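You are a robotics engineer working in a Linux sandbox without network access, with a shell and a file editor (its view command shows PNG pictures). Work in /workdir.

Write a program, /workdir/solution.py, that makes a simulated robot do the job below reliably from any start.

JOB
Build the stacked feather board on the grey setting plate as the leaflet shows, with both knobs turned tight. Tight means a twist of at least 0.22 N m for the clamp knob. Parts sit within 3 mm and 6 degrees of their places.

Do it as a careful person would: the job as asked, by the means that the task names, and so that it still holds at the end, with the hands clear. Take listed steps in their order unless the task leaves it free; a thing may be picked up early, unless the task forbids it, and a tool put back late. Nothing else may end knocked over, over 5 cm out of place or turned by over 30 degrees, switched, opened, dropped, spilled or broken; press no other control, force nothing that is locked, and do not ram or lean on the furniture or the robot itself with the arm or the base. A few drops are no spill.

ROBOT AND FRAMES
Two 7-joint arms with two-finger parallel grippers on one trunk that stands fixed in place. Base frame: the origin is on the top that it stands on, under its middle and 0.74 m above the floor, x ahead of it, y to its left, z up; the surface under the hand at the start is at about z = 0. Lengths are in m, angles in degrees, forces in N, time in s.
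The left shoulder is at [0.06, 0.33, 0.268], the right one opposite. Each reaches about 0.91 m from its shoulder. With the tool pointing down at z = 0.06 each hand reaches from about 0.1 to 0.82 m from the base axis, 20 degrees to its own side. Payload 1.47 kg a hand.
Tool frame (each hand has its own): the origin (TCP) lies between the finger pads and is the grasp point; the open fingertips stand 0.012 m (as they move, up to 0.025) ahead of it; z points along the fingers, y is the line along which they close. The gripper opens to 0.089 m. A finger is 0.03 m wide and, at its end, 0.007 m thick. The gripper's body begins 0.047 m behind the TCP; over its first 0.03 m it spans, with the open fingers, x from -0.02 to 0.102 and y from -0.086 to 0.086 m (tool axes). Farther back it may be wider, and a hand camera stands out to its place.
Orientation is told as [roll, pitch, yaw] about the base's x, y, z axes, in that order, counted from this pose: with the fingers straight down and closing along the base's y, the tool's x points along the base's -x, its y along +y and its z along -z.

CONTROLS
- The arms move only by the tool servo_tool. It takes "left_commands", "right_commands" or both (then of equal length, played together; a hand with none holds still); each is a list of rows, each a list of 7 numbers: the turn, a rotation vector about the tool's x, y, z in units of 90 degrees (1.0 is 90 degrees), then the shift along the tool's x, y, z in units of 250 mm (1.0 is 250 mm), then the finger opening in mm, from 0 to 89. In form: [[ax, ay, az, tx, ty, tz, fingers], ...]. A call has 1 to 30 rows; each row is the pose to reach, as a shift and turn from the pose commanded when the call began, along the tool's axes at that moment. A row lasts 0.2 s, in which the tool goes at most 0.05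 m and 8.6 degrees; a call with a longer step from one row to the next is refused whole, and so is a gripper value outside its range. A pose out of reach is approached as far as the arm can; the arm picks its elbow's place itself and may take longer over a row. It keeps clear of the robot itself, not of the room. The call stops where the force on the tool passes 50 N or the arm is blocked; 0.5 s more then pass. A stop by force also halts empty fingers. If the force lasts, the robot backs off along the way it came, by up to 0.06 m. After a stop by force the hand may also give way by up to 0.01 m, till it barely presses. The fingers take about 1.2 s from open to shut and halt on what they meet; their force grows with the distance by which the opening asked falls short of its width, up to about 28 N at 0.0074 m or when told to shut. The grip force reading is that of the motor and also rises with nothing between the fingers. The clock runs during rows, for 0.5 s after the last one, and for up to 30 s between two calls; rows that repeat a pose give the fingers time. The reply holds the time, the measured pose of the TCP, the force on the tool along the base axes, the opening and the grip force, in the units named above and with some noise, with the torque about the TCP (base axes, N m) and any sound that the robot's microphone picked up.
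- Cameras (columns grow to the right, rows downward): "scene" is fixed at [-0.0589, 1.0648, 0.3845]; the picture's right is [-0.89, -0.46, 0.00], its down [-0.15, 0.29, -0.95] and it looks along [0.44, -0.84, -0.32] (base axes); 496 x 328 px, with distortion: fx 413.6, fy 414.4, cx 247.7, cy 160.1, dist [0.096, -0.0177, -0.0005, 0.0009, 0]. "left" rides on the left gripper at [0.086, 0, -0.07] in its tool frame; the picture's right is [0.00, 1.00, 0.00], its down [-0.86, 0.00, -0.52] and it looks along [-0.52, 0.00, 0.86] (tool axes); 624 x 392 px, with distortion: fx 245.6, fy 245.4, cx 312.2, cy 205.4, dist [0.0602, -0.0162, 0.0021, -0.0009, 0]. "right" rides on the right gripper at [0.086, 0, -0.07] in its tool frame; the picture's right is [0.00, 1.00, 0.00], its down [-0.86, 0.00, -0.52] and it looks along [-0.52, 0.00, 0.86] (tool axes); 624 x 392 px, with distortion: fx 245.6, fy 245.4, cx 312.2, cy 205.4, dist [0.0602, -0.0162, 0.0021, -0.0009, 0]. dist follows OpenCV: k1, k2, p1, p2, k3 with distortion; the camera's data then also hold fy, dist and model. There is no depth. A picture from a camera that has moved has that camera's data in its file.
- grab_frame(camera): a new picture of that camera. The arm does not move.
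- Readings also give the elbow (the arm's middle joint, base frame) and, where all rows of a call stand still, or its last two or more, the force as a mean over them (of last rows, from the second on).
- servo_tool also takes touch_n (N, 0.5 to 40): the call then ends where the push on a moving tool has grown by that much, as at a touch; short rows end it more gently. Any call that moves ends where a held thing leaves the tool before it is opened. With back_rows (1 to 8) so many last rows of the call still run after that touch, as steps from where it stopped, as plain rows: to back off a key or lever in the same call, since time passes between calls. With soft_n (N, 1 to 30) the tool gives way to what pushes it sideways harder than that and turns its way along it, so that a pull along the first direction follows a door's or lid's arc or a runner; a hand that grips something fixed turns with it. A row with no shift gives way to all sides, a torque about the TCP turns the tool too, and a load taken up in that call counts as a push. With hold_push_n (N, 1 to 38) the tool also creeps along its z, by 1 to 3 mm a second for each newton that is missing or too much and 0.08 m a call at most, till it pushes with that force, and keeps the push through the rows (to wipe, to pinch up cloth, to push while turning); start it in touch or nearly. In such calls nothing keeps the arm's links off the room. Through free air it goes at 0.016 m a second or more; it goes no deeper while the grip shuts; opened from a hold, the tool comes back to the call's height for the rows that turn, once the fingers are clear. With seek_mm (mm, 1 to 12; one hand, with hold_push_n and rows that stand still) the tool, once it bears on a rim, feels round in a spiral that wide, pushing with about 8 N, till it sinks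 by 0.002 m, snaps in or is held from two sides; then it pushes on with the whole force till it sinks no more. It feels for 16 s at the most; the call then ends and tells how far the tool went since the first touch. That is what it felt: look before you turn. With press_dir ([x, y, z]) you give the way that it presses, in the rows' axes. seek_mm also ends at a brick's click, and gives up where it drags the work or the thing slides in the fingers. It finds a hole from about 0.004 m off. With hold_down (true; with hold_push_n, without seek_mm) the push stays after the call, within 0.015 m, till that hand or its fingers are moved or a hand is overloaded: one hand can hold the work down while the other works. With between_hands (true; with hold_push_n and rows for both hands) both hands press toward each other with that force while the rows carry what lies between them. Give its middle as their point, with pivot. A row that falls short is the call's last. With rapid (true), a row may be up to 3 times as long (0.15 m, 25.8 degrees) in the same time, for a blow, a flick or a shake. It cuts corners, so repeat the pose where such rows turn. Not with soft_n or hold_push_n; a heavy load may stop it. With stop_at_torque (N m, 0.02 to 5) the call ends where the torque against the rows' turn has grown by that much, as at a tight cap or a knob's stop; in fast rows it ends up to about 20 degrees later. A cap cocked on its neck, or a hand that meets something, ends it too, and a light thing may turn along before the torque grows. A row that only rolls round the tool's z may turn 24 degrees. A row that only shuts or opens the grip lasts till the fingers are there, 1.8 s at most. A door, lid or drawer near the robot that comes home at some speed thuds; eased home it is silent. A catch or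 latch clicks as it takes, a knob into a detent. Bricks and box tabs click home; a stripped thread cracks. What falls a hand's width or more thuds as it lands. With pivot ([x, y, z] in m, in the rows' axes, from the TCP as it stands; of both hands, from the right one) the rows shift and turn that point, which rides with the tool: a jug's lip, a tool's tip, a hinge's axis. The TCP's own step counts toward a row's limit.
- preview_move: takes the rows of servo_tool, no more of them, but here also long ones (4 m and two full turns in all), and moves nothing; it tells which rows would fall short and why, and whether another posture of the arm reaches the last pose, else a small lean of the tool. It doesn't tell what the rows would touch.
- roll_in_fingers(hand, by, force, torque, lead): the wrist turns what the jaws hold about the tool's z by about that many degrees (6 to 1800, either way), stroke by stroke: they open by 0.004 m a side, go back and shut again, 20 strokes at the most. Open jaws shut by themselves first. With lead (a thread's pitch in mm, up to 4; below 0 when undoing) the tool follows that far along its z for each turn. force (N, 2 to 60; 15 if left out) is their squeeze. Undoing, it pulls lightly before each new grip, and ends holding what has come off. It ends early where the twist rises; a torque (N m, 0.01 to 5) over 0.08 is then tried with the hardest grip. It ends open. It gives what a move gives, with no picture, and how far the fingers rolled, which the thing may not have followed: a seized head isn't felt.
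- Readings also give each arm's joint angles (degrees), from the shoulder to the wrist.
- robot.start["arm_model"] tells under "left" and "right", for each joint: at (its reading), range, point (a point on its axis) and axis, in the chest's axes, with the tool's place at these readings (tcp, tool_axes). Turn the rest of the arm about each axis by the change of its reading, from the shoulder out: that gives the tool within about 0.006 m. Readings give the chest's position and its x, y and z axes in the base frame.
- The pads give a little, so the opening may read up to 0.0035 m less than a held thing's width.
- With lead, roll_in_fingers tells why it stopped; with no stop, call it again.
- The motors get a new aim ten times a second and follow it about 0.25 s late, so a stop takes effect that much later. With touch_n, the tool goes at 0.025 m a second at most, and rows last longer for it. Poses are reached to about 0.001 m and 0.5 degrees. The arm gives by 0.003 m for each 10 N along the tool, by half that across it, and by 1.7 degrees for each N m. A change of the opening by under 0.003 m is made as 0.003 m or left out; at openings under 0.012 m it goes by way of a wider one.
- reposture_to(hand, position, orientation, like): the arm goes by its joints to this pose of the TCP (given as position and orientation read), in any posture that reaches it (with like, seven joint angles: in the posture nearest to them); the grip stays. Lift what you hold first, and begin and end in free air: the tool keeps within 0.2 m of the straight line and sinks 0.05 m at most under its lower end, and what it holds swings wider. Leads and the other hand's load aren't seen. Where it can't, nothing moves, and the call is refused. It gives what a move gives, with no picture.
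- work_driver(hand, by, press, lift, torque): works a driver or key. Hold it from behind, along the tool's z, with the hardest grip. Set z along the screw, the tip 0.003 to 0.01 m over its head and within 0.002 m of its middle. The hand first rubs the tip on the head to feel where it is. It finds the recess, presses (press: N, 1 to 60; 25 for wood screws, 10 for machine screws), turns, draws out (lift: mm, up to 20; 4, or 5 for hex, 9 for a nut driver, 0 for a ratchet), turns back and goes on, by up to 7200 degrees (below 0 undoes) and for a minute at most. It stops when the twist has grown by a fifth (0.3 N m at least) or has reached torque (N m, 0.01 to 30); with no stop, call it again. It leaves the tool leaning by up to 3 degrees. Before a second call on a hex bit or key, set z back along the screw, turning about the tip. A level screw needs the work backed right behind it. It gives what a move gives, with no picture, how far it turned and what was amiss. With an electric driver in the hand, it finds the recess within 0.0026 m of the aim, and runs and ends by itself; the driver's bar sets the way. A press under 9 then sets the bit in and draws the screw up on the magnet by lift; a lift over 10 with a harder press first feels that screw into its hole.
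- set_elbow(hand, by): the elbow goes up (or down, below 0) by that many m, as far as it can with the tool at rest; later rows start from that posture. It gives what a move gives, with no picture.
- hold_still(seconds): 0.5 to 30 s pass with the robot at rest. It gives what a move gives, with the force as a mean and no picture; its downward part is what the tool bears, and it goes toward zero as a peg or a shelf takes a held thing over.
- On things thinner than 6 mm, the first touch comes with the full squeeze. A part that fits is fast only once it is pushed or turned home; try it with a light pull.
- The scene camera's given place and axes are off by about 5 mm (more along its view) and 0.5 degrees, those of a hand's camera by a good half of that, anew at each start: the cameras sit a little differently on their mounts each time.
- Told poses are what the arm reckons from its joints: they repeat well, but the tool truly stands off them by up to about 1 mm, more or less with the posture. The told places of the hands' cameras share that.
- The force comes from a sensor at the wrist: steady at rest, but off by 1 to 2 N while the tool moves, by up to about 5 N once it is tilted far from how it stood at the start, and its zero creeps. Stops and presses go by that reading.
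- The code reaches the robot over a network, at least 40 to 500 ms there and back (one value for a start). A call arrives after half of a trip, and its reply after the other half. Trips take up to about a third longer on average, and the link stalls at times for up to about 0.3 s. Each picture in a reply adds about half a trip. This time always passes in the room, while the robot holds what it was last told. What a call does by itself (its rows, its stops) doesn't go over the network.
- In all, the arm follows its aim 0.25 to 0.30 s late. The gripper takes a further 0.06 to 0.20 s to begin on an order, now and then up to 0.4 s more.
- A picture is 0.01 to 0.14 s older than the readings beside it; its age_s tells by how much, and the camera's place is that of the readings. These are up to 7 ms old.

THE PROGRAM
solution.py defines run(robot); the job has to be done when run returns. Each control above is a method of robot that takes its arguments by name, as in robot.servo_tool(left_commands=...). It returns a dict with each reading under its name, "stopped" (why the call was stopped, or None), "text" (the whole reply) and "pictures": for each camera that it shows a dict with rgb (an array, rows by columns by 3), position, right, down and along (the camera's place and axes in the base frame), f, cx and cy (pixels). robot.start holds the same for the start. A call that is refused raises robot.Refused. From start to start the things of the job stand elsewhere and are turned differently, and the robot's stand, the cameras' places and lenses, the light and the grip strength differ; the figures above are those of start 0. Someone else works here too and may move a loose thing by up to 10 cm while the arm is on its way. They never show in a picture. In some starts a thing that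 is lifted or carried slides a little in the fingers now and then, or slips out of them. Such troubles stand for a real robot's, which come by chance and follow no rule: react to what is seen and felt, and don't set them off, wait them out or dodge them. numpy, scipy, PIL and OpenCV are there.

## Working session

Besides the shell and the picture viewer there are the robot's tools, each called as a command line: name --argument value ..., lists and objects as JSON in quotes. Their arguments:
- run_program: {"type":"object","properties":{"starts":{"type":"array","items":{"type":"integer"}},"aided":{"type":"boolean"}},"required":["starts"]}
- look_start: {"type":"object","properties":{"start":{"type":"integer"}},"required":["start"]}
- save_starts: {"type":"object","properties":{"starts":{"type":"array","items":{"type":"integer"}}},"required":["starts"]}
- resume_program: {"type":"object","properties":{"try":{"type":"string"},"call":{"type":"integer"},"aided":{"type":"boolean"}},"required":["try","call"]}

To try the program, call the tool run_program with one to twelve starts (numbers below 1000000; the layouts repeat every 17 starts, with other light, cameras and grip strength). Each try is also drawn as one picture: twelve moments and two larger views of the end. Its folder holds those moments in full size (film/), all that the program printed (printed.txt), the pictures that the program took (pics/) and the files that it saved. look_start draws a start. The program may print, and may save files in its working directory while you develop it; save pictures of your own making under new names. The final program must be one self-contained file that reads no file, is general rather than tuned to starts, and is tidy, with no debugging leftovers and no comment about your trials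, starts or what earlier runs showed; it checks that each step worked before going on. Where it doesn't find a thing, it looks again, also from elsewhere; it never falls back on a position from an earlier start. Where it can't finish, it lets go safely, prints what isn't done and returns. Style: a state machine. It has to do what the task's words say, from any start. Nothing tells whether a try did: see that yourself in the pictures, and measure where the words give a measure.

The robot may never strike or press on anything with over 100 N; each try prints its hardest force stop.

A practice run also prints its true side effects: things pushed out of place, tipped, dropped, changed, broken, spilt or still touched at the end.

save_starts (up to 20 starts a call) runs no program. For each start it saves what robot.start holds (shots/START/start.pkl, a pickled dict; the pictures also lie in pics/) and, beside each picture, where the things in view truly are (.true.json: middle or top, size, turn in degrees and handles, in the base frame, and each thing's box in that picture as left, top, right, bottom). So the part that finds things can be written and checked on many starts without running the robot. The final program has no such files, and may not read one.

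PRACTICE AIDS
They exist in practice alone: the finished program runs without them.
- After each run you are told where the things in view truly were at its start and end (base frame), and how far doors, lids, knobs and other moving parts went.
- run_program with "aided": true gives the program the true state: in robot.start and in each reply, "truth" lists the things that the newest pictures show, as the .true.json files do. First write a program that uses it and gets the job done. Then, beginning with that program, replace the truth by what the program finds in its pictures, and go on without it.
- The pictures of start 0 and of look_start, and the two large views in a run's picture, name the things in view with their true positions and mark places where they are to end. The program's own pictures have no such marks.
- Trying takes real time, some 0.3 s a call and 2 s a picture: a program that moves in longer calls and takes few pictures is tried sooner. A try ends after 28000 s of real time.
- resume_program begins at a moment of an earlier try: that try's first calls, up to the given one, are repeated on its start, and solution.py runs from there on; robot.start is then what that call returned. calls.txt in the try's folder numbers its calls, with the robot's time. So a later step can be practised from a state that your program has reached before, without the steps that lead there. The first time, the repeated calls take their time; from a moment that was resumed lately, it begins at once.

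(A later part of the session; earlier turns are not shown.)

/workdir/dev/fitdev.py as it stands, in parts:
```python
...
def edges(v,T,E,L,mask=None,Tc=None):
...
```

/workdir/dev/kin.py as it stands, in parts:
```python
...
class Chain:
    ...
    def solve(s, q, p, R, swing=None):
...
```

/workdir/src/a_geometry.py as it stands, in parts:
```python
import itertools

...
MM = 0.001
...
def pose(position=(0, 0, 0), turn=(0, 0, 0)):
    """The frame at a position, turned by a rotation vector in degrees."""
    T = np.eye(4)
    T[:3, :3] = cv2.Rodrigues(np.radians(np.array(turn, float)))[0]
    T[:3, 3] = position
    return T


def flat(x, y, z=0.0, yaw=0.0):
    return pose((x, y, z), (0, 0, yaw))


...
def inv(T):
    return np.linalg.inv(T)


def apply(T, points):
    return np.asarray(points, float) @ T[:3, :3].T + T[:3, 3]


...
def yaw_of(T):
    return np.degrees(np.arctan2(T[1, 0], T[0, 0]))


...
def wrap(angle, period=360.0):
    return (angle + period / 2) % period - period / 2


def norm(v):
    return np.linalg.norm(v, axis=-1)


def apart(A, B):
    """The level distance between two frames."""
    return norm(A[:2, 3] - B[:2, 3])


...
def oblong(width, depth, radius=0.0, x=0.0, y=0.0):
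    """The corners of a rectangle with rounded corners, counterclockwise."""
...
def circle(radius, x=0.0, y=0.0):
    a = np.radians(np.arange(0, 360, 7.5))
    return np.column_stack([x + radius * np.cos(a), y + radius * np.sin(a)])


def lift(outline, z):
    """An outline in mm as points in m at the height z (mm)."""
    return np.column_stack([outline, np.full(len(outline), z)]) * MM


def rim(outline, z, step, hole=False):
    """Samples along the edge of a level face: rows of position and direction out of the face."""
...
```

View /workdir/v/a.png

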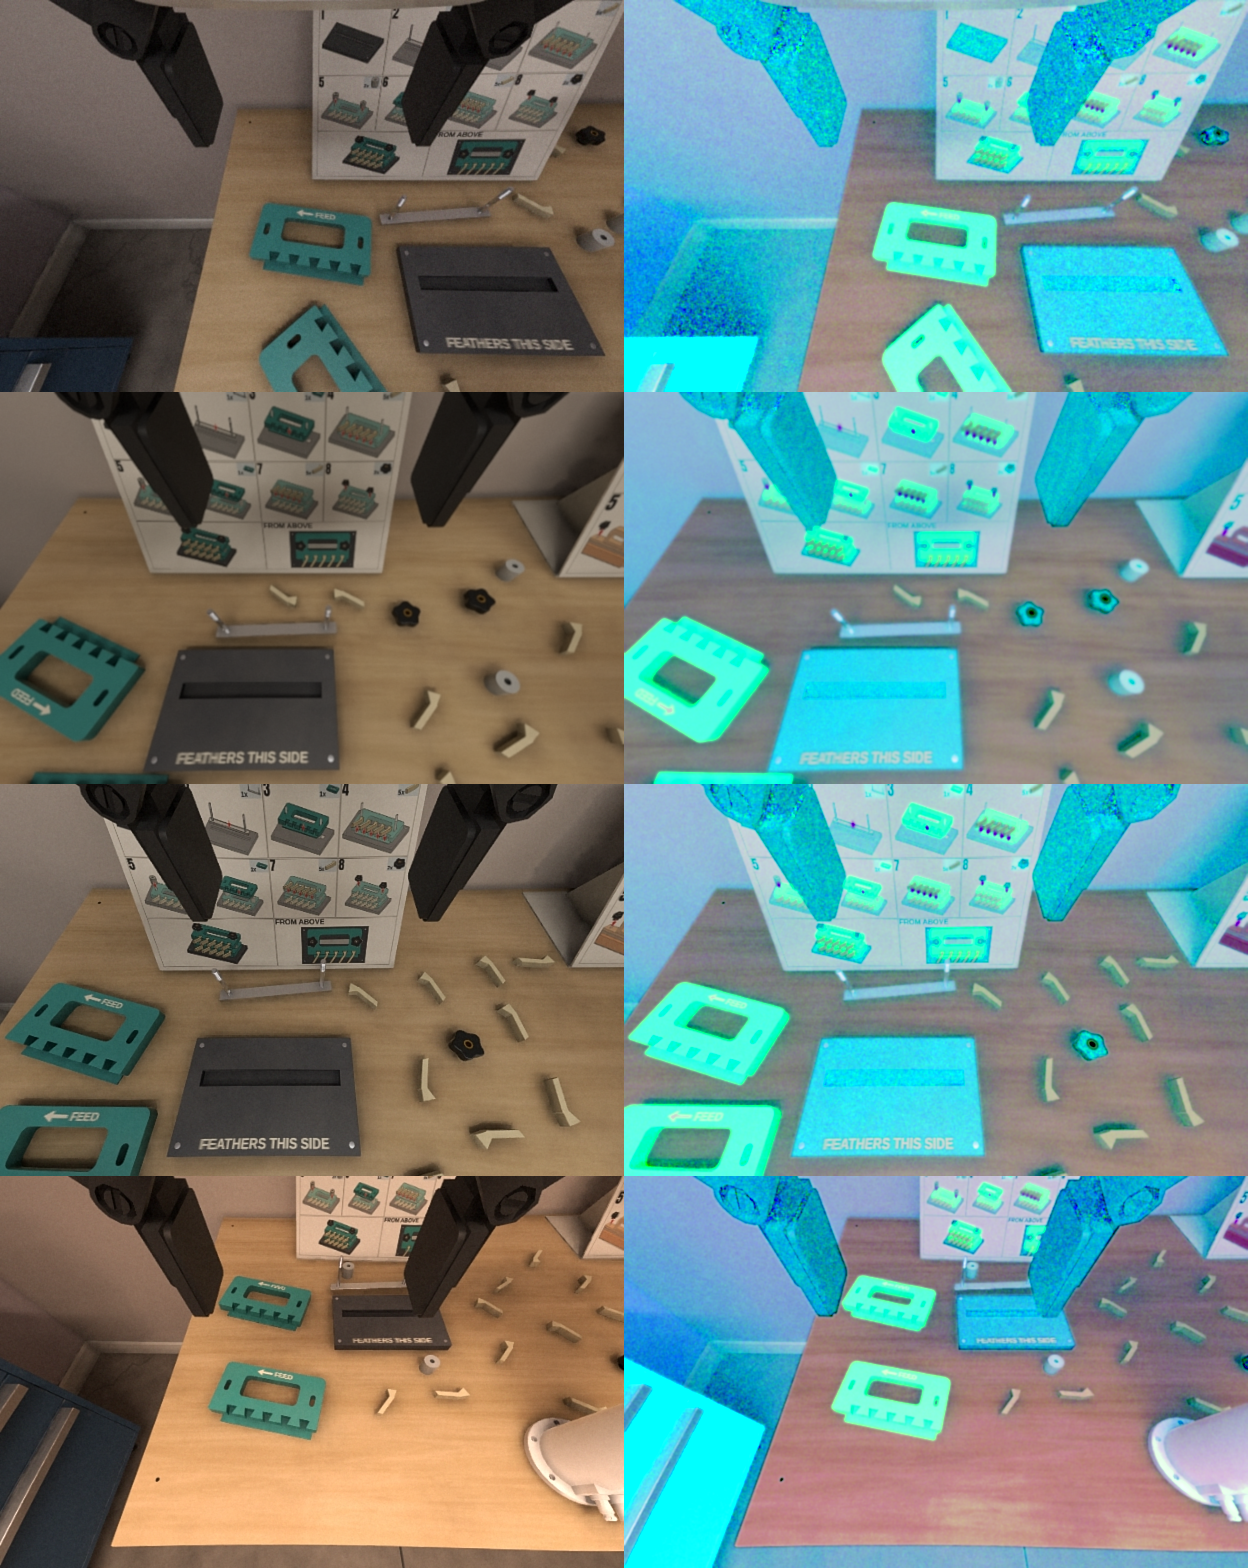

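```bash
cd /workdir/src; cat > b_parts.py <<'EOF'


# ------------------------------------------------------------------ the parts
# A part's frame lies in its underside. Seen from the feathers' side, x runs to the right and y away.

class Shape:
    """A part as its top face: outline and holes in mm, with the bulk that the hands must avoid."""

    def __init__(self, name, outline, height, holes=(), period=360, grain=1.5, bulk=()):
        self.name, self.outline, self.holes = name, np.array(outline, float), list(holes)
        self.height, self.period, self.grain = height * MM, period, grain * MM
        self.edges = np.vstack([rim(self.outline, height, grain * 0.8)]
                               + [rim(hole, height, grain * 0.8, True) for hole in holes])
        self.radius = norm(self.outline).max() * MM
        self.bulk = list(bulk)


def block(x, y, z, width, depth, height, yaw=0.0, rounding=0.0):
    """A box given in mm by its middle and size: its frame, half sizes and the rounding around it."""
    return flat(x * MM, y * MM, z * MM, yaw), np.array([width, depth, height]) * MM / 2, rounding * MM


STUD_X = (-78.0, 78.0)
STUD_TOP = 89 * MM
POCKET_X = (-56.0, -24.0, 8.0, 40.0, 72.0)
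GROOVE = flat(0, 15 * MM, 9 * MM)
BLADE = flat(-9.8 * MM, -19 * MM, 0, -30)

PLATE = Shape("plate", oblong(230, 139), 18, [oblong(191.4, 20.2, 0, 0, 15)], 360, 4,
              [block(0, 0, 9, 230, 139, 18)])
BAR = Shape("mitre bar", oblong(190, 19), 9, (), 180, 3,
            [block(0, 0, 4.5, 190, 19, 9)] + [block(x, 0, 45, 0, 0, 82, 0, 4) for x in STUD_X])
BODY = Shape("body", np.vstack([oblong(190, 97, 10)[:12], oblong(190, 97, 3)[12:18],
                                [(x + dx, y) for x in POCKET_X
                                 for dx, y in ((-5.2, -48.5), (-8.7, -35.2), (8.7, -35.2), (5.2, -48.5))],
                                oblong(190, 97, 3)[18:]]), 19,
             [oblong(104, 42, 8, 0, 5.5)] + [oblong(8.9, 21, 4.4, x) for x in STUD_X], 360, 2.5,
             [block(0, 37.5, 9.5, 190, 22, 19), block(0, -32, 9.5, 190, 33, 19),
              block(-73.5, 0, 9.5, 43, 97, 19), block(73.5, 0, 9.5, 43, 97, 19)])
FEATHER = Shape("feather", [(8, 13), (-8, 13), (-4.5, 0), (-4.5, -2), (-24.1, -36), (-15.1, -36),
                            (4.5, -2), (4.5, 0)], 16, (), 360, 1.2,
                [block(0, 6, 8, 14, 14, 16), block(-9.8, -19, 8, 8, 42, 16, -30)])
SPACER = Shape("spacer", circle(14), 28, [circle(4.35)], 0, 1.2, [block(0, 0, 14, 0, 0, 0, 0, 17)])
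_LOBES = np.radians(np.arange(0, 360, 4))
KNOB = Shape("knob", (19.5 + 2.4 * np.cos(5 * _LOBES))[:, None]
             * np.column_stack([np.cos(_LOBES), np.sin(_LOBES)]), 25, [circle(6.2)], 72, 1.2,
             [block(0, 0, 14, 16, 16, 0, 0, 13)])


# ------------------------------------------------------------------ the hand

def tip_reach(opening):
    """How far the fingertips stand ahead of the TCP at an opening in mm."""
    return np.sqrt(0.055 ** 2 - (opening * MM / 2 - 0.009) ** 2) - 0.030


def finger_boxes(opening):
    """Corners of boxes around the fingers and their links in the tool's frame."""
    half, tip = opening * MM / 2, tip_reach(opening)
    return [np.array(list(itertools.product((-0.0165, 0.0165), (side * (half + inner), side * (half + outer)),
                                            (tip - low, tip - high))))
            for side in (1, -1)
            for inner, outer, low, high in ((-0.001, 0.008, -0.001, 0.04), (0.0, 0.015, 0.011, 0.04),
                                            (-0.002, 0.024, 0.036, 0.06), (0.0, 0.05, 0.055, 0.085))]
EOF
cat > c_vision.py <<'EOF'


# ------------------------------------------------------------------ pictures

def camera_frame(picture):
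    T = np.eye(4)
    axes = np.column_stack([picture["right"], picture["down"], picture["along"]])
    T[:3, :3] = Rotation.from_matrix(axes).as_matrix()
    T[:3, 3] = picture["position"]
    return T


class View:
    """A picture of a hand's camera, with the tool's pose and a mask of what is hidden in it."""

    def __init__(self, picture, tool, mount, opening):
        self.rgb = picture["rgb"].astype(np.float32)
        self.focal = np.array([picture["f"], picture["fy"]])
        self.centre = np.array([picture["cx"], picture["cy"]])
        self.dist = picture["dist"]
        self.tool, self.mount = tool, mount
        self.hidden = np.ones(self.rgb.shape[:2], np.uint8)
        self.hidden[3:-3, 3:-3] = 0
        self.hide([apply(tool, box) for box in finger_boxes(opening)], 3)

    @property
    def camera(self):
        return self.tool @ self.mount

    def pixels(self, points):
        """Where points given in the camera's frame show; those far outside the view go off the picture."""
        depth = np.maximum(points[..., 2], 0.003)
        x, y = np.clip(points[..., 0] / depth, -1.9, 1.9), np.clip(points[..., 1] / depth, -1.5, 1.5)
        k1, k2, p1, p2, k3 = self.dist
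        r2 = x * x + y * y
        k = 1 + r2 * (k1 + r2 * (k2 + r2 * k3))
        return np.stack([x * k + 2 * p1 * x * y + p2 * (r2 + 2 * x * x),
                         y * k + 2 * p2 * x * y + p1 * (r2 + 2 * y * y)], -1) * self.focal + self.centre

    def project(self, points):
        return self.pixels(apply(inv(self.camera), points))

    def colours(self, pixels):
        grid = pixels.astype(np.float32)
        return np.maximum(cv2.remap(self.rgb, grid[..., 0], grid[..., 1], cv2.INTER_CUBIC), 0)

    def shows(self, pixels):
        rows, columns = self.hidden.shape
        return self.hidden[np.clip(pixels[..., 1].round(), 0, rows - 1).astype(int),
                           np.clip(pixels[..., 0].round(), 0, columns - 1).astype(int)] == 0

    def hide(self, solids, margin):
        """Masks what lies behind convex solids, each given by its corners."""
        for corners in solids:
            hull = cv2.convexHull(self.project(corners).round().astype(np.int32))
            cv2.fillConvexPoly(self.hidden, hull, 1)
            cv2.polylines(self.hidden, [hull], True, 1, 2 * margin)

    def without(self, solids, margin=3):
        view = copy.copy(self)
        view.hidden = self.hidden.copy()
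        view.hide(solids, margin)
        return view


# ------------------------------------------------------------------ fitting edges

def trace_edges(view, in_camera, edges, reach):
    """Searches across each edge sample for the place where the face's colour ends.

    Returns the pixels found, the search directions, which samples are in sight and which were found."""
    points = apply(in_camera, edges[:, :3])
    outward = edges[:, 3:] @ in_camera[:3, :3].T
    at = view.pixels(points)
    along = view.pixels(points + 1e-4 * np.cross(in_camera[:3, 2], outward)) - at
    along /= np.maximum(norm(along), 1e-9)[:, None]
    across = np.column_stack([along[:, 1], -along[:, 0]])
    across *= np.sign(((view.pixels(points + 1e-4 * outward) - at) * across).sum(1))[:, None]
    seen = view.shows(at - reach * across) & view.shows(at + reach * across)
    if seen.sum() < 5:
        return at, across, seen, np.zeros_like(seen)
    steps = np.arange(-reach - 3, reach + 3.1, 0.5)
    line = at[:, None] + across[:, None] * steps[:, None]
    profile = sum(view.colours(line + k * along[:, None]) for k in (-1, 0, 1)) / 3
    change = norm(profile[:, 7:-3] - profile[:, 3:-7])
    inner, steps = np.log(profile[:, :-10] + 8), steps[5:-5]
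    face = np.median(inner[seen, max(0, len(steps) // 2 - 3)], axis=0)
    merit = np.sqrt(change) * np.exp(-0.5 * (norm(inner - face) / 0.45) ** 2 - 0.5 * (steps / reach) ** 2)
    row, i = np.arange(len(at)), merit[:, 1:-1].argmax(1) + 1
    for _ in range(3):
        i = np.clip(i + (change[row, i + 1] > change[row, i]) - (change[row, i - 1] > change[row, i]),
                    1, len(steps) - 2)
    before, peak, after = change[row, i - 1], change[row, i], change[row, i + 1]
    offset = steps[i] + 0.25 * np.clip((before - after) / np.minimum(before - 2 * peak + after, -1e-6), -2, 2)
    return at + across * offset[:, None], across, seen, seen & (peak > 9) & (np.abs(offset) < reach)


def align(sightings, place, count, reaches):
    """Finds the `count` unknowns, each of unit spread, that lay edge models on their pictures.

    sightings are pairs of a view and edges; place(x) gives for each the model's frame in the camera's.
    Returns the unknowns, the share of the edge in sight and the share of that which matches."""
    x = np.zeros(count)
    for reach in reaches:
        traced = [trace_edges(view, T, edges, reach) for (view, edges), T in zip(sightings, place(x))]

        def misfit(y):
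            return np.concatenate([((view.pixels(apply(T, edges[found, :3])) - at[found]) * across[found]).sum(1)
                                   for (view, edges), T, (at, across, _, found)
                                   in zip(sightings, place(y), traced)])

        for _ in range(3):
            error = misfit(x)
            slope = np.column_stack([(misfit(x + 0.01 * e) - error) / 0.01 for e in np.eye(count)])
            weight = 1 / (1 + (error / (0.2 * reach)) ** 2) ** 1.5 / 0.6 ** 2
            x = x - np.linalg.solve(slope.T @ (slope * weight[:, None]) + np.eye(count),
                                    slope.T @ (weight * error) + x)
    seen = np.concatenate([t[2] for t in traced])
    return x, seen.mean(), (np.abs(misfit(x)) < 0.7).sum() / max(seen.sum(), 8)


Fit = collections.namedtuple("Fit", "pose seen match")


def fit(views, edges, guess, spread, reaches=(5, 3, 2, 1.5)):
    """Refines a pose; spread says how far it may be off along (mm) and about (degrees) its own axes."""
    spread = np.array(spread, float)
    free = np.flatnonzero(spread)
    to_cameras = [inv(view.camera) for view in views]

    def moved(x):
        change = np.zeros(6)
        change[free] = x * spread[free]
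        return guess @ pose(change[:3] * MM, change[3:])

    x, seen, match = align([(view, edges) for view in views], lambda y: [T @ moved(y) for T in to_cameras],
                           len(free), reaches)
    return Fit(moved(x), seen, match)


# ------------------------------------------------------------------ finding parts on the table

def between(value, low, high, soft):
    return np.clip(np.minimum(value - low, high - value) / soft + 0.5, 0, 1)


COLOUR_OF = {
    "plate": lambda light, green, blue: (between(light, -1.2, -0.15, 0.2) * between(green, 0.03, 0.4, 0.05)
                                         * between(blue, 0.13, 0.5, 0.08)),
    "mitre bar": lambda light, green, blue: (between(light, -0.4, 0.8, 0.15) * between(green, 0.03, 0.3, 0.05)
                                             * between(blue, 0.13, 0.45, 0.08)),
    "body": lambda light, green, blue: between(green, 0.42, 3, 0.2) * between(blue, 0.0, 0.45, 0.1),
    "feather": lambda light, green, blue: (between(light, 0.08, 0.9, 0.14) * between(green, 0.04, 0.2, 0.05)
                                           * between(blue, 0.0, 0.18, 0.05)),
    "spacer": lambda light, green, blue: (between(light, -0.15, 0.8, 0.2) * between(green, 0.06, 0.3, 0.05)
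                                          * between(blue, 0.16, 0.45, 0.08)),
    "knob": lambda light, green, blue: between(light, -5, -0.8, 0.3) * between(green, -0.1, 0.4, 0.1),
}


def tints(rgb):
    """Lightness, green over red and blue over green, as logarithms."""
    log = np.log(rgb + 4)
    return np.stack([log.mean(-1), log[..., 1] - log[..., 0], log[..., 2] - log[..., 1]], -1)


def against_wood(view):
    """The picture's tints less those of the bare table near each pixel."""
    tint = tints(cv2.GaussianBlur(view.rgb, (0, 0), 0.6))
    small = cv2.resize(tint, None, fx=0.25, fy=0.25, interpolation=cv2.INTER_AREA)
    warmth = -small[..., 1] - small[..., 2]
    lit = (small[..., 0] > 3.9) & (warmth < 0.85)
    usual = np.median(small[lit & (warmth >= np.percentile(warmth[lit], 93) - 0.1)], axis=0)
    bare = ((np.abs(small[..., 1] - usual[1]) < 0.065) & (np.abs(small[..., 2] - usual[2]) < 0.08)
            & (small[..., 0] > usual[0] - 0.7)).astype(np.float32)
    total, weight = 1e-5 * usual, 1e-5
    for width, share in ((7, 1), (25, 0.03)):
        total = total + share * cv2.GaussianBlur(small * bare[..., None], (0, 0), width)
        weight = weight + share * cv2.GaussianBlur(bare, (0, 0), width)[..., None]
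    return tint - cv2.resize((total / weight).astype(np.float32), tint.shape[1::-1])


def plan_view(view, image, middle, span, height, grain):
    """The image laid on a level square: its values, which are in sight, and the cells' places."""
    steps = np.arange(-span, span, grain)
    cells = np.stack(np.meshgrid(middle[0] + steps, middle[1] + steps, [height], indexing="xy"), -1)[:, :, 0]
    pixels = view.project(cells).astype(np.float32)
    return cv2.remap(image, pixels[..., 0], pixels[..., 1], cv2.INTER_LINEAR), view.shows(pixels), cells


@functools.lru_cache(None)
def stencil(shape, yaw):
    """Weights that reward the part's colour on its top face and punish it just outside."""
    size = int(shape.radius / shape.grain) + 5
    face = np.zeros((2 * size + 1,) * 2, np.uint8)
    for k, outline in enumerate([shape.outline] + (shape.holes if shape is not PLATE else [])):
        corners = apply(flat(0, 0, 0, yaw), lift(outline, 0))[:, :2] / shape.grain + size
        cv2.fillPoly(face, [(corners * 16).round().astype(np.int32)], int(k == 0), shift=4)
    ring = cv2.dilate(face, np.ones((3, 3), np.uint8), iterations=3) - face
    return (face / face.sum() - ring / ring.sum()).astype(np.float32)


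def detect(view, shape, middle, span, tint=None):
    """The upright parts of one shape on the table within a square about `middle`."""
    tint = against_wood(view) if tint is None else tint
    likeness = COLOUR_OF[shape.name](*np.moveaxis(tint, -1, 0)).astype(np.float32)
    image, visible, cells = plan_view(view, likeness, middle, span + shape.radius, shape.height, shape.grain)
    image *= visible
    yaws = np.arange(0, shape.period, 4 if shape.radius > 0.05 else 8) if shape.period else [0]
    if shape is PLATE:
        yaws = np.arange(-178, 0, 4)
    best, best_yaw = np.zeros_like(image), np.zeros_like(image)
    for yaw in yaws:
        score = cv2.filter2D(image, -1, stencil(shape, yaw), borderType=cv2.BORDER_CONSTANT)
        best_yaw[score > best] = yaw
        best = np.maximum(best, score)
    peaks = (best > 0.33) & (best == ndimage.maximum_filter(best, int(shape.radius / shape.grain)))
    found = []
    for row, column in sorted(np.argwhere(peaks), key=lambda cell: -best[tuple(cell)])[:16]:
        guess = flat(*cells[row, column, :2], 0, best_yaw[row, column])
        result = fit([view], shape.edges, guess, (3, 3, 0, 0, 0, 5 if shape.period else 0), (4, 3, 2, 1.5))
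        found.append((result, best[row, column]))
    return found
EOF
sed -i 's/^import itertools/import collections\nimport copy\nimport functools\nimport itertools/' a_geometry.py
cat > ../dev/lib.py <<'EOF'
import glob,pickle,json,time,sys
exec(''.join(open(f).read() for f in sorted(glob.glob('/workdir/src/[a-z]_*.py'))))
np.set_printoptions(precision=3,suppress=True,linewidth=170)
def load(f): return pickle.load(open(f,'rb'))
_a=np.radians(31.1); CAM=np.eye(4); CAM[:3,:3]=np.array([[0,1,0],[-np.cos(_a),0,-np.sin(_a)],[-np.sin(_a),0,np.cos(_a)]]).T; CAM[:3,3]=[0.086,0,-0.07]
def mkview(p,g=88.8): return View(p,camera_frame(p)@inv(CAM),CAM,g)
OFF={'feather':(-0.008,-0.0115),'feather board body':(0,-0.0065),'clamp knob':(0.002,0),'spacer':(0,0),'mitre bar':(0,0)}
SH={'feather':FEATHER,'feather board body':BODY,'clamp knob':KNOB,'spacer':SPACER,'mitre bar':BAR}
def true_pose(t): return flat(t['centre'][0],t['centre'][1],t['foot_top_z'][0],t['yaw'])@flat(-OFF[t['name']][0],-OFF[t['name']][1])
def overlay(v,items,k=2.0,crop=None,mask=False,gamma=1.0):
    im=v.rgb[...,::-1].copy()
    if mask: im[v.hidden>0]=im[v.hidden>0]*0.7+[40,0,40]
    im=cv2.resize((255*(im/255)**gamma).clip(0,255).astype(np.uint8),None,fx=k,fy=k,interpolation=cv2.INTER_CUBIC)
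    for P,col in items:
        for u in v.project(P): cv2.circle(im,tuple(int(x) for x in ((u+0.5)*k-0.5)*16),12,col,-1,cv2.LINE_AA,4)
    if crop: im=im[int(crop[1]*k):int(crop[3]*k),int(crop[0]*k):int(crop[2]*k)]
    return im[::-1,::-1]
def sheet(ims,n,name='a'):
    ims=list(ims)
    while len(ims)%n: ims.append(ims[0]*0)
    cv2.imwrite(f'/workdir/v/{name}.png',np.vstack([np.hstack(ims[i:i+n]) for i in range(0,len(ims),n)]))
EOF
cd ../dev; cat > testdet.py <<'EOF'
from lib import *
R={}
t0=time.time()
for s in range(17):
    st=load(f'../shots/{s}/start.pkl')
    truth={}
    for c in ('scene','left','right'):
        for t in json.load(open(f'../shots/{s}/pics/000_{c}.true.json'))['things']:
            if t['name'] in SH: truth[(t['name'],tuple(t['centre']))]=t
    for h in ('left','right'):
        v=mkview(st['pictures'][h]); tint=against_wood(v); mid=(0.4,v.camera[1,3])
        for sh in (PLATE,BAR,BODY,FEATHER,SPACER,KNOB):
            got=set()
            for f,sc in detect(v,sh,mid,0.28,tint):
                c=[(apart(f.pose,true_pose(t)),wrap(yaw_of(f.pose)-t['yaw'],sh.period or 1),k) for k,t in truth.items() if SH[t['name']] is sh]
                d,a,k=min(c) if c else (9,0,0)
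                good=d<0.01 and abs(a)<8
                if sh is PLATE: 
                    if f.match>0.5 and f.seen>0.5: print(s,h,'plate',f.pose[:2,3],yaw_of(f.pose).round(1),round(sc,2),round(f.seen,2),round(f.match,2))
                    continue
                if good: got.add(k)
                R.setdefault((sh.name,good),[]).append((sc,f.seen,f.match,d*1000,abs(a)))
                if not good and f.match>0.55 and f.seen>0.7 and sc>0.4: print('  FALSE',s,h,sh.name,f.pose[:2,3],round(sc,2),round(f.seen,2),round(f.match,2),round(d,3),round(a))
            for k,t in truth.items():
                if SH[t['name']] is sh and k not in got and abs(t['centre'][1]-mid[1])<0.27 and v.shows(v.project(apply(true_pose(t),sh.edges[:,:3]))).all(): print('  MISS',s,h,k)
for k in sorted(R): print(k,len(R[k])); print(np.percentile(R[k],[0,5,50,95,100],axis=0).T[:5 if k[1] else 3])
print(time.time()-t0)
EOF
python3 testdet.py
```

```text
0 left plate [0.335 0.223] -90.1 0.83 0.79 0.99
0 left plate [0.341 0.223] -90.0 0.83 0.8 0.73
  FALSE 0 left mitre bar [0.555 0.101] 0.52 1.0 0.56 0.169 1
  FALSE 0 right mitre bar [0.439 0.194] 0.64 1.0 0.65 0.031 0
1 left plate [0.335 0.276] -89.8 0.87 1.0 0.58
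  FALSE 1 left mitre bar [0.543 0.429] 0.52 1.0 0.59 0.143 -6
  FALSE 1 left mitre bar [0.542 0.31 ] 0.52 1.0 0.56 0.079 -5
  FALSE 1 left mitre bar [0.445 0.788] 0.48 1.0 0.98 0.478 -5
  FALSE 1 left mitre bar [0.63  0.514] 0.44 1.0 0.56 0.264 85
  FALSE 1 right mitre bar [ 0.628 -0.25 ] 0.52 0.99 0.58 0.583 85
  FALSE 1 right mitre bar [0.542 0.196] 0.48 1.0 0.56 0.139 -6
  FALSE 1 right feather [0.359 0.019] 0.54 0.91 0.69 0.042 -179
  FALSE 1 right feather [0.703 0.372] 0.41 0.87 0.64 0.334 -167
2 left plate [0.334 0.366] -89.8 0.92 1.0 0.8
2 left plate [0.334 0.367] -89.8 0.92 1.0 0.8
  FALSE 2 left mitre bar [0.552 0.338] 0.51 1.0 0.6 0.124 8
  FALSE 2 left mitre bar [0.551 0.48 ] 0.49 1.0 0.58 0.221 8
  FALSE 2 left mitre bar [0.273 0.349] 0.45 1.0 0.56 0.174 8
  FALSE 2 left mitre bar [0.622 0.126] 0.43 0.75 0.59 0.248 68
  FALSE 2 left feather [0.474 0.126] 0.55 1.0 0.57 0.029 -178
2 right plate [0.34  0.352] -90.3 0.83 0.94 0.68
2 right plate [0.34  0.363] -90.3 0.83 0.92 0.71
2 right plate [0.34  0.363] -90.3 0.83 0.92 0.71
  FALSE 2 right mitre bar [ 0.631 -0.151] 0.65 0.78 0.73 0.483 -83
  FALSE 2 right mitre bar [0.558 0.326] 0.56 1.0 0.56 0.126 8
  FALSE 2 right mitre bar [ 0.546 -0.232] 0.55 1.0 0.56 0.535 8
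  FALSE 2 right mitre bar [0.558 0.251] 0.52 1.0 0.56 0.127 8
  FALSE 2 right feather [0.479 0.125] 0.55 1.0 0.59 0.025 -178
  FALSE 3 left mitre bar [0.674 0.51 ] 0.54 1.0 0.55 0.382 -53
  FALSE 3 left mitre bar [0.557 0.282] 0.49 1.0 0.56 0.135 4
  FALSE 3 left feather [ 0.604 -0.118] 0.58 1.0 0.64 0.025 179
  FALSE 3 left knob [ 0.488 -0.053] 0.6 1.0 0.88 0.162 34
  FALSE 3 right mitre bar [ 0.628 -0.345] 0.5 1.0 0.58 0.576 -87
  FALSE 3 right mitre bar [0.562 0.094] 0.43 1.0 0.61 0.157 3
  FALSE 3 right spacer [0.665 0.079] 0.43 0.82 0.55 0.132 0
  FALSE 3 right knob [ 0.491 -0.058] 0.68 1.0 0.91 0.159 33
4 left plate [0.334 0.119] -90.0 0.87 1.0 0.65
  FALSE 4 right knob [ 0.322 -0.538] 0.5 0.72 0.74 0.346 13
  FALSE 5 left mitre bar [0.623 0.693] 0.52 0.86 0.56 0.27 -61
  FALSE 5 left mitre bar [0.549 0.504] 0.52 1.0 0.55 0.093 2
  FALSE 5 left feather [0.534 0.183] 0.6 1.0 0.55 0.026 -179
  FALSE 5 right mitre bar [ 0.63 -0.05] 0.54 1.0 0.59 0.555 -87
  FALSE 5 right mitre bar [ 0.544 -0.213] 0.52 1.0 0.58 0.696 3
6 left plate [0.283 0.218] -90.1 0.68 0.73 0.92
  FALSE 6 left mitre bar [0.76  0.342] 0.45 0.98 0.56 0.343 11
  FALSE 6 right mitre bar [ 0.562 -0.005] 0.53 1.0 0.6 0.308 -80
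  FALSE 6 right mitre bar [ 0.562 -0.005] 0.53 1.0 0.6 0.308 -80
  FALSE 6 right mitre bar [0.477 0.082] 0.46 1.0 0.59 0.196 10
  FALSE 6 right mitre bar [ 0.578 -0.35 ] 0.45 0.97 0.55 0.639 73
  FALSE 6 right mitre bar [0.425 0.257] 0.45 1.0 0.84 0.014 0
  FALSE 6 right feather [0.594 0.079] 0.46 0.93 0.7 0.172 -71
  FALSE 6 right feather [0.6   0.107] 0.45 0.92 0.8 0.2 104
  FALSE 6 right knob [ 0.367 -0.149] 0.79 1.0 0.8 0.233 -5
7 left plate [0.335 0.115] -90.2 0.86 1.0 0.97
  FALSE 7 left mitre bar [0.54  0.163] 0.5 1.0 0.59 0.064 -5
  FALSE 7 left mitre bar [0.274 0.102] 0.49 1.0 0.61 0.216 -6
  FALSE 7 left mitre bar [0.539 0.237] 0.48 1.0 0.56 0.124 -5
  FALSE 7 left mitre bar [0.543 0.002] 0.47 1.0 0.55 0.133 -5
  FALSE 7 left feather [ 0.423 -0.259] 0.57 1.0 0.55 0.027 179
  FALSE 7 right knob [ 0.362 -0.734] 0.69 1.0 0.65 0.574 -35
  FALSE 7 right knob [ 0.362 -0.49 ] 0.66 1.0 0.66 0.331 -35
  FALSE 8 left mitre bar [ 0.556 -0.055] 0.5 1.0 0.57 0.112 -11
  FALSE 8 left mitre bar [ 0.555 -0.153] 0.45 1.0 0.55 0.173 -11
  FALSE 8 left feather [0.671 0.152] 0.47 0.95 0.59 0.413 -142
  FALSE 8 left feather [0.69  0.195] 0.45 0.74 0.6 0.46 38
  FALSE 8 right mitre bar [ 0.541 -0.684] 0.52 1.0 0.63 0.675 -11
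9 left plate [0.335 0.568] -89.9 0.85 1.0 0.86
9 left plate [0.335 0.57 ] -89.9 0.85 1.0 0.86
  FALSE 9 left mitre bar [0.558 0.699] 0.49 1.0 0.58 0.125 14
  FALSE 9 right mitre bar [ 0.544 -0.098] 0.52 1.0 0.55 0.728 14
  FALSE 9 right mitre bar [ 0.544 -0.207] 0.47 1.0 0.56 0.836 14
  FALSE 9 right feather [0.499 0.294] 0.53 1.0 0.71 0.042 -180
10 left plate [0.332 0.57 ] -90.5 0.61 0.77 0.96
  FALSE 10 left mitre bar [0.441 0.622] 0.72 0.96 0.86 0.03 0
  FALSE 10 left body [0.394 0.832] 0.46 0.96 0.6 0.004 179
11 left plate [0.337 0.067] -90.2 0.91 1.0 0.96
11 left plate [0.337 0.067] -90.2 0.91 1.0 0.96
  FALSE 11 left feather [ 0.503 -0.271] 0.61 1.0 0.58 0.022 179
  FALSE 11 left knob [ 0.441 -0.129] 0.75 1.0 0.83 0.262 -18
  FALSE 11 right mitre bar [ 0.544 -0.755] 0.5 1.0 0.59 0.801 10
  FALSE 11 right mitre bar [ 0.545 -0.604] 0.48 1.0 0.55 0.652 10
  FALSE 11 right mitre bar [ 0.545 -0.532] 0.48 1.0 0.55 0.581 10
  FALSE 11 right feather [ 0.501 -0.263] 0.62 1.0 0.59 0.031 -178
  FALSE 11 right knob [ 0.324 -0.599] 0.72 0.88 0.63 0.227 35
  FALSE 12 left mitre bar [0.764 0.312] 0.5 0.95 0.57 0.38 -3
  FALSE 12 left feather [ 0.476 -0.057] 0.61 1.0 0.6 0.02 -179
  FALSE 12 right mitre bar [0.391 0.212] 0.7 1.0 0.82 0.022 0
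  FALSE 12 right mitre bar [0.503 0.103] 0.52 1.0 0.56 0.172 -3
  FALSE 12 right mitre bar [0.589 0.015] 0.49 1.0 0.56 0.294 87
  FALSE 12 right feather [ 0.476 -0.054] 0.61 1.0 0.62 0.022 -179
  FALSE 12 right feather [0.287 0.059] 0.56 0.95 0.6 0.033 -179
  FALSE 13 left mitre bar [0.486 0.076] 0.43 1.0 0.56 0.172 11
  FALSE 13 left knob [ 0.458 -0.11 ] 0.57 1.0 0.82 0.124 -26
  FALSE 13 right mitre bar [ 0.493 -0.449] 0.56 1.0 0.58 0.689 13
  FALSE 13 right mitre bar [0.484 0.108] 0.45 1.0 0.62 0.142 12
  FALSE 13 right feather [0.595 0.097] 0.41 1.0 0.72 0.257 71
  FALSE 13 right knob [ 0.458 -0.117] 0.78 1.0 0.88 0.125 -25
  FALSE 14 left mitre bar [0.643 0.435] 0.45 1.0 0.56 0.25 -88
  MISS 14 left ('feather board body', (0.453, 0.563, 0.01))
  FALSE 14 right mitre bar [ 0.63  -0.239] 0.51 1.0 0.62 0.568 -87
  FALSE 14 right mitre bar [0.644 0.023] 0.46 1.0 0.55 0.342 85
  FALSE 14 right mitre bar [0.56  0.119] 0.44 1.0 0.59 0.215 2
  FALSE 14 right knob [ 0.44  -0.189] 0.63 1.0 0.63 0.539 20
15 left plate [0.339 0.218] -90.0 0.9 1.0 0.76
  FALSE 15 right mitre bar [ 0.546 -0.541] 0.52 1.0 0.63 0.759 6
  FALSE 15 right mitre bar [ 0.546 -0.39 ] 0.49 1.0 0.58 0.61 6
  FALSE 15 right mitre bar [ 0.546 -0.463] 0.48 1.0 0.61 0.682 6
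  FALSE 15 right feather [0.27  0.011] 0.55 1.0 0.82 0.046 -179
  FALSE 15 right knob [ 0.338 -0.457] 0.71 1.0 0.65 0.42 34
16 left plate [0.334 0.267] -90.4 0.6 0.72 0.95
  FALSE 16 right mitre bar [0.557 0.154] 0.41 1.0 0.59 0.16 -1
  FALSE 16 right feather [ 0.425 -0.077] 0.51 0.89 0.68 0.044 -179
('body', np.False_) 8
[[0.331 0.339 0.407 0.472 0.48 ]
 [0.649 0.703 1.    1.    1.   ]
 [0.213 0.252 0.388 0.595 0.605]]
('body', np.True_) 8
[[0.425 0.436 0.479 0.579 0.59 ]
 [0.791 0.863 1.    1.    1.   ]
 [0.682 0.713 0.952 0.995 0.998]
 [1.487 1.715 2.47  5.486 6.435]
 [0.086 0.089 0.225 0.776 0.83 ]]
('feather', np.False_) 73
[[0.331 0.336 0.415 0.604 0.618]
 [0.577 0.757 1.    1.    1.   ]
 [0.23  0.397 0.546 0.705 0.815]]
('feather', np.True_) 129
[[0.4   0.548 0.79  0.843 0.879]
 [0.408 0.731 1.    1.    1.   ]
 [0.654 0.946 1.    1.    1.   ]
 [0.395 0.931 3.721 6.767 9.705]
 [0.004 0.041 0.518 1.268 3.258]]
('knob', np.False_) 15
[[0.372 0.41  0.656 0.786 0.795]
 [0.722 0.831 1.    1.    1.   ]
 [0.317 0.336 0.661 0.89  0.906]]
('knob', np.True_) 29
[[0.387 0.554 0.656 0.81  0.855]
 [0.644 1.    1.    1.    1.   ]
 [0.336 0.603 0.833 0.956 0.983]
 [0.561 1.15  4.242 7.025 7.805]
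 [0.033 0.09  0.551 2.383 3.405]]
('mitre bar', np.False_) 407
[[0.331 0.35  0.455 0.557 0.829]
 [0.441 0.719 1.    1.    1.   ]
 [0.    0.07  0.4   0.6   0.976]]
('mitre bar', np.True_) 20
[[0.726 0.751 0.816 0.878 0.888]
 [0.888 0.994 1.    1.    1.   ]
 [0.724 0.763 0.918 0.989 1.   ]
 [1.633 2.054 3.664 6.275 7.768]
 [0.013 0.019 0.216 0.721 0.765]]
('spacer', np.False_) 84
[[0.33  0.332 0.365 0.45  0.47 ]
 [0.675 0.725 1.    1.    1.   ]
 [0.    0.123 0.308 0.528 0.567]]
('spacer', np.True_) 30
[[0.534 0.639 0.729 0.825 0.83 ]
 [0.808 1.    1.    1.    1.   ]
 [0.897 0.935 1.    1.    1.   ]
 [0.472 0.819 3.953 6.997 7.549]
 [0.    0.    0.    0.    0.   ]]
65.14735960960388
```

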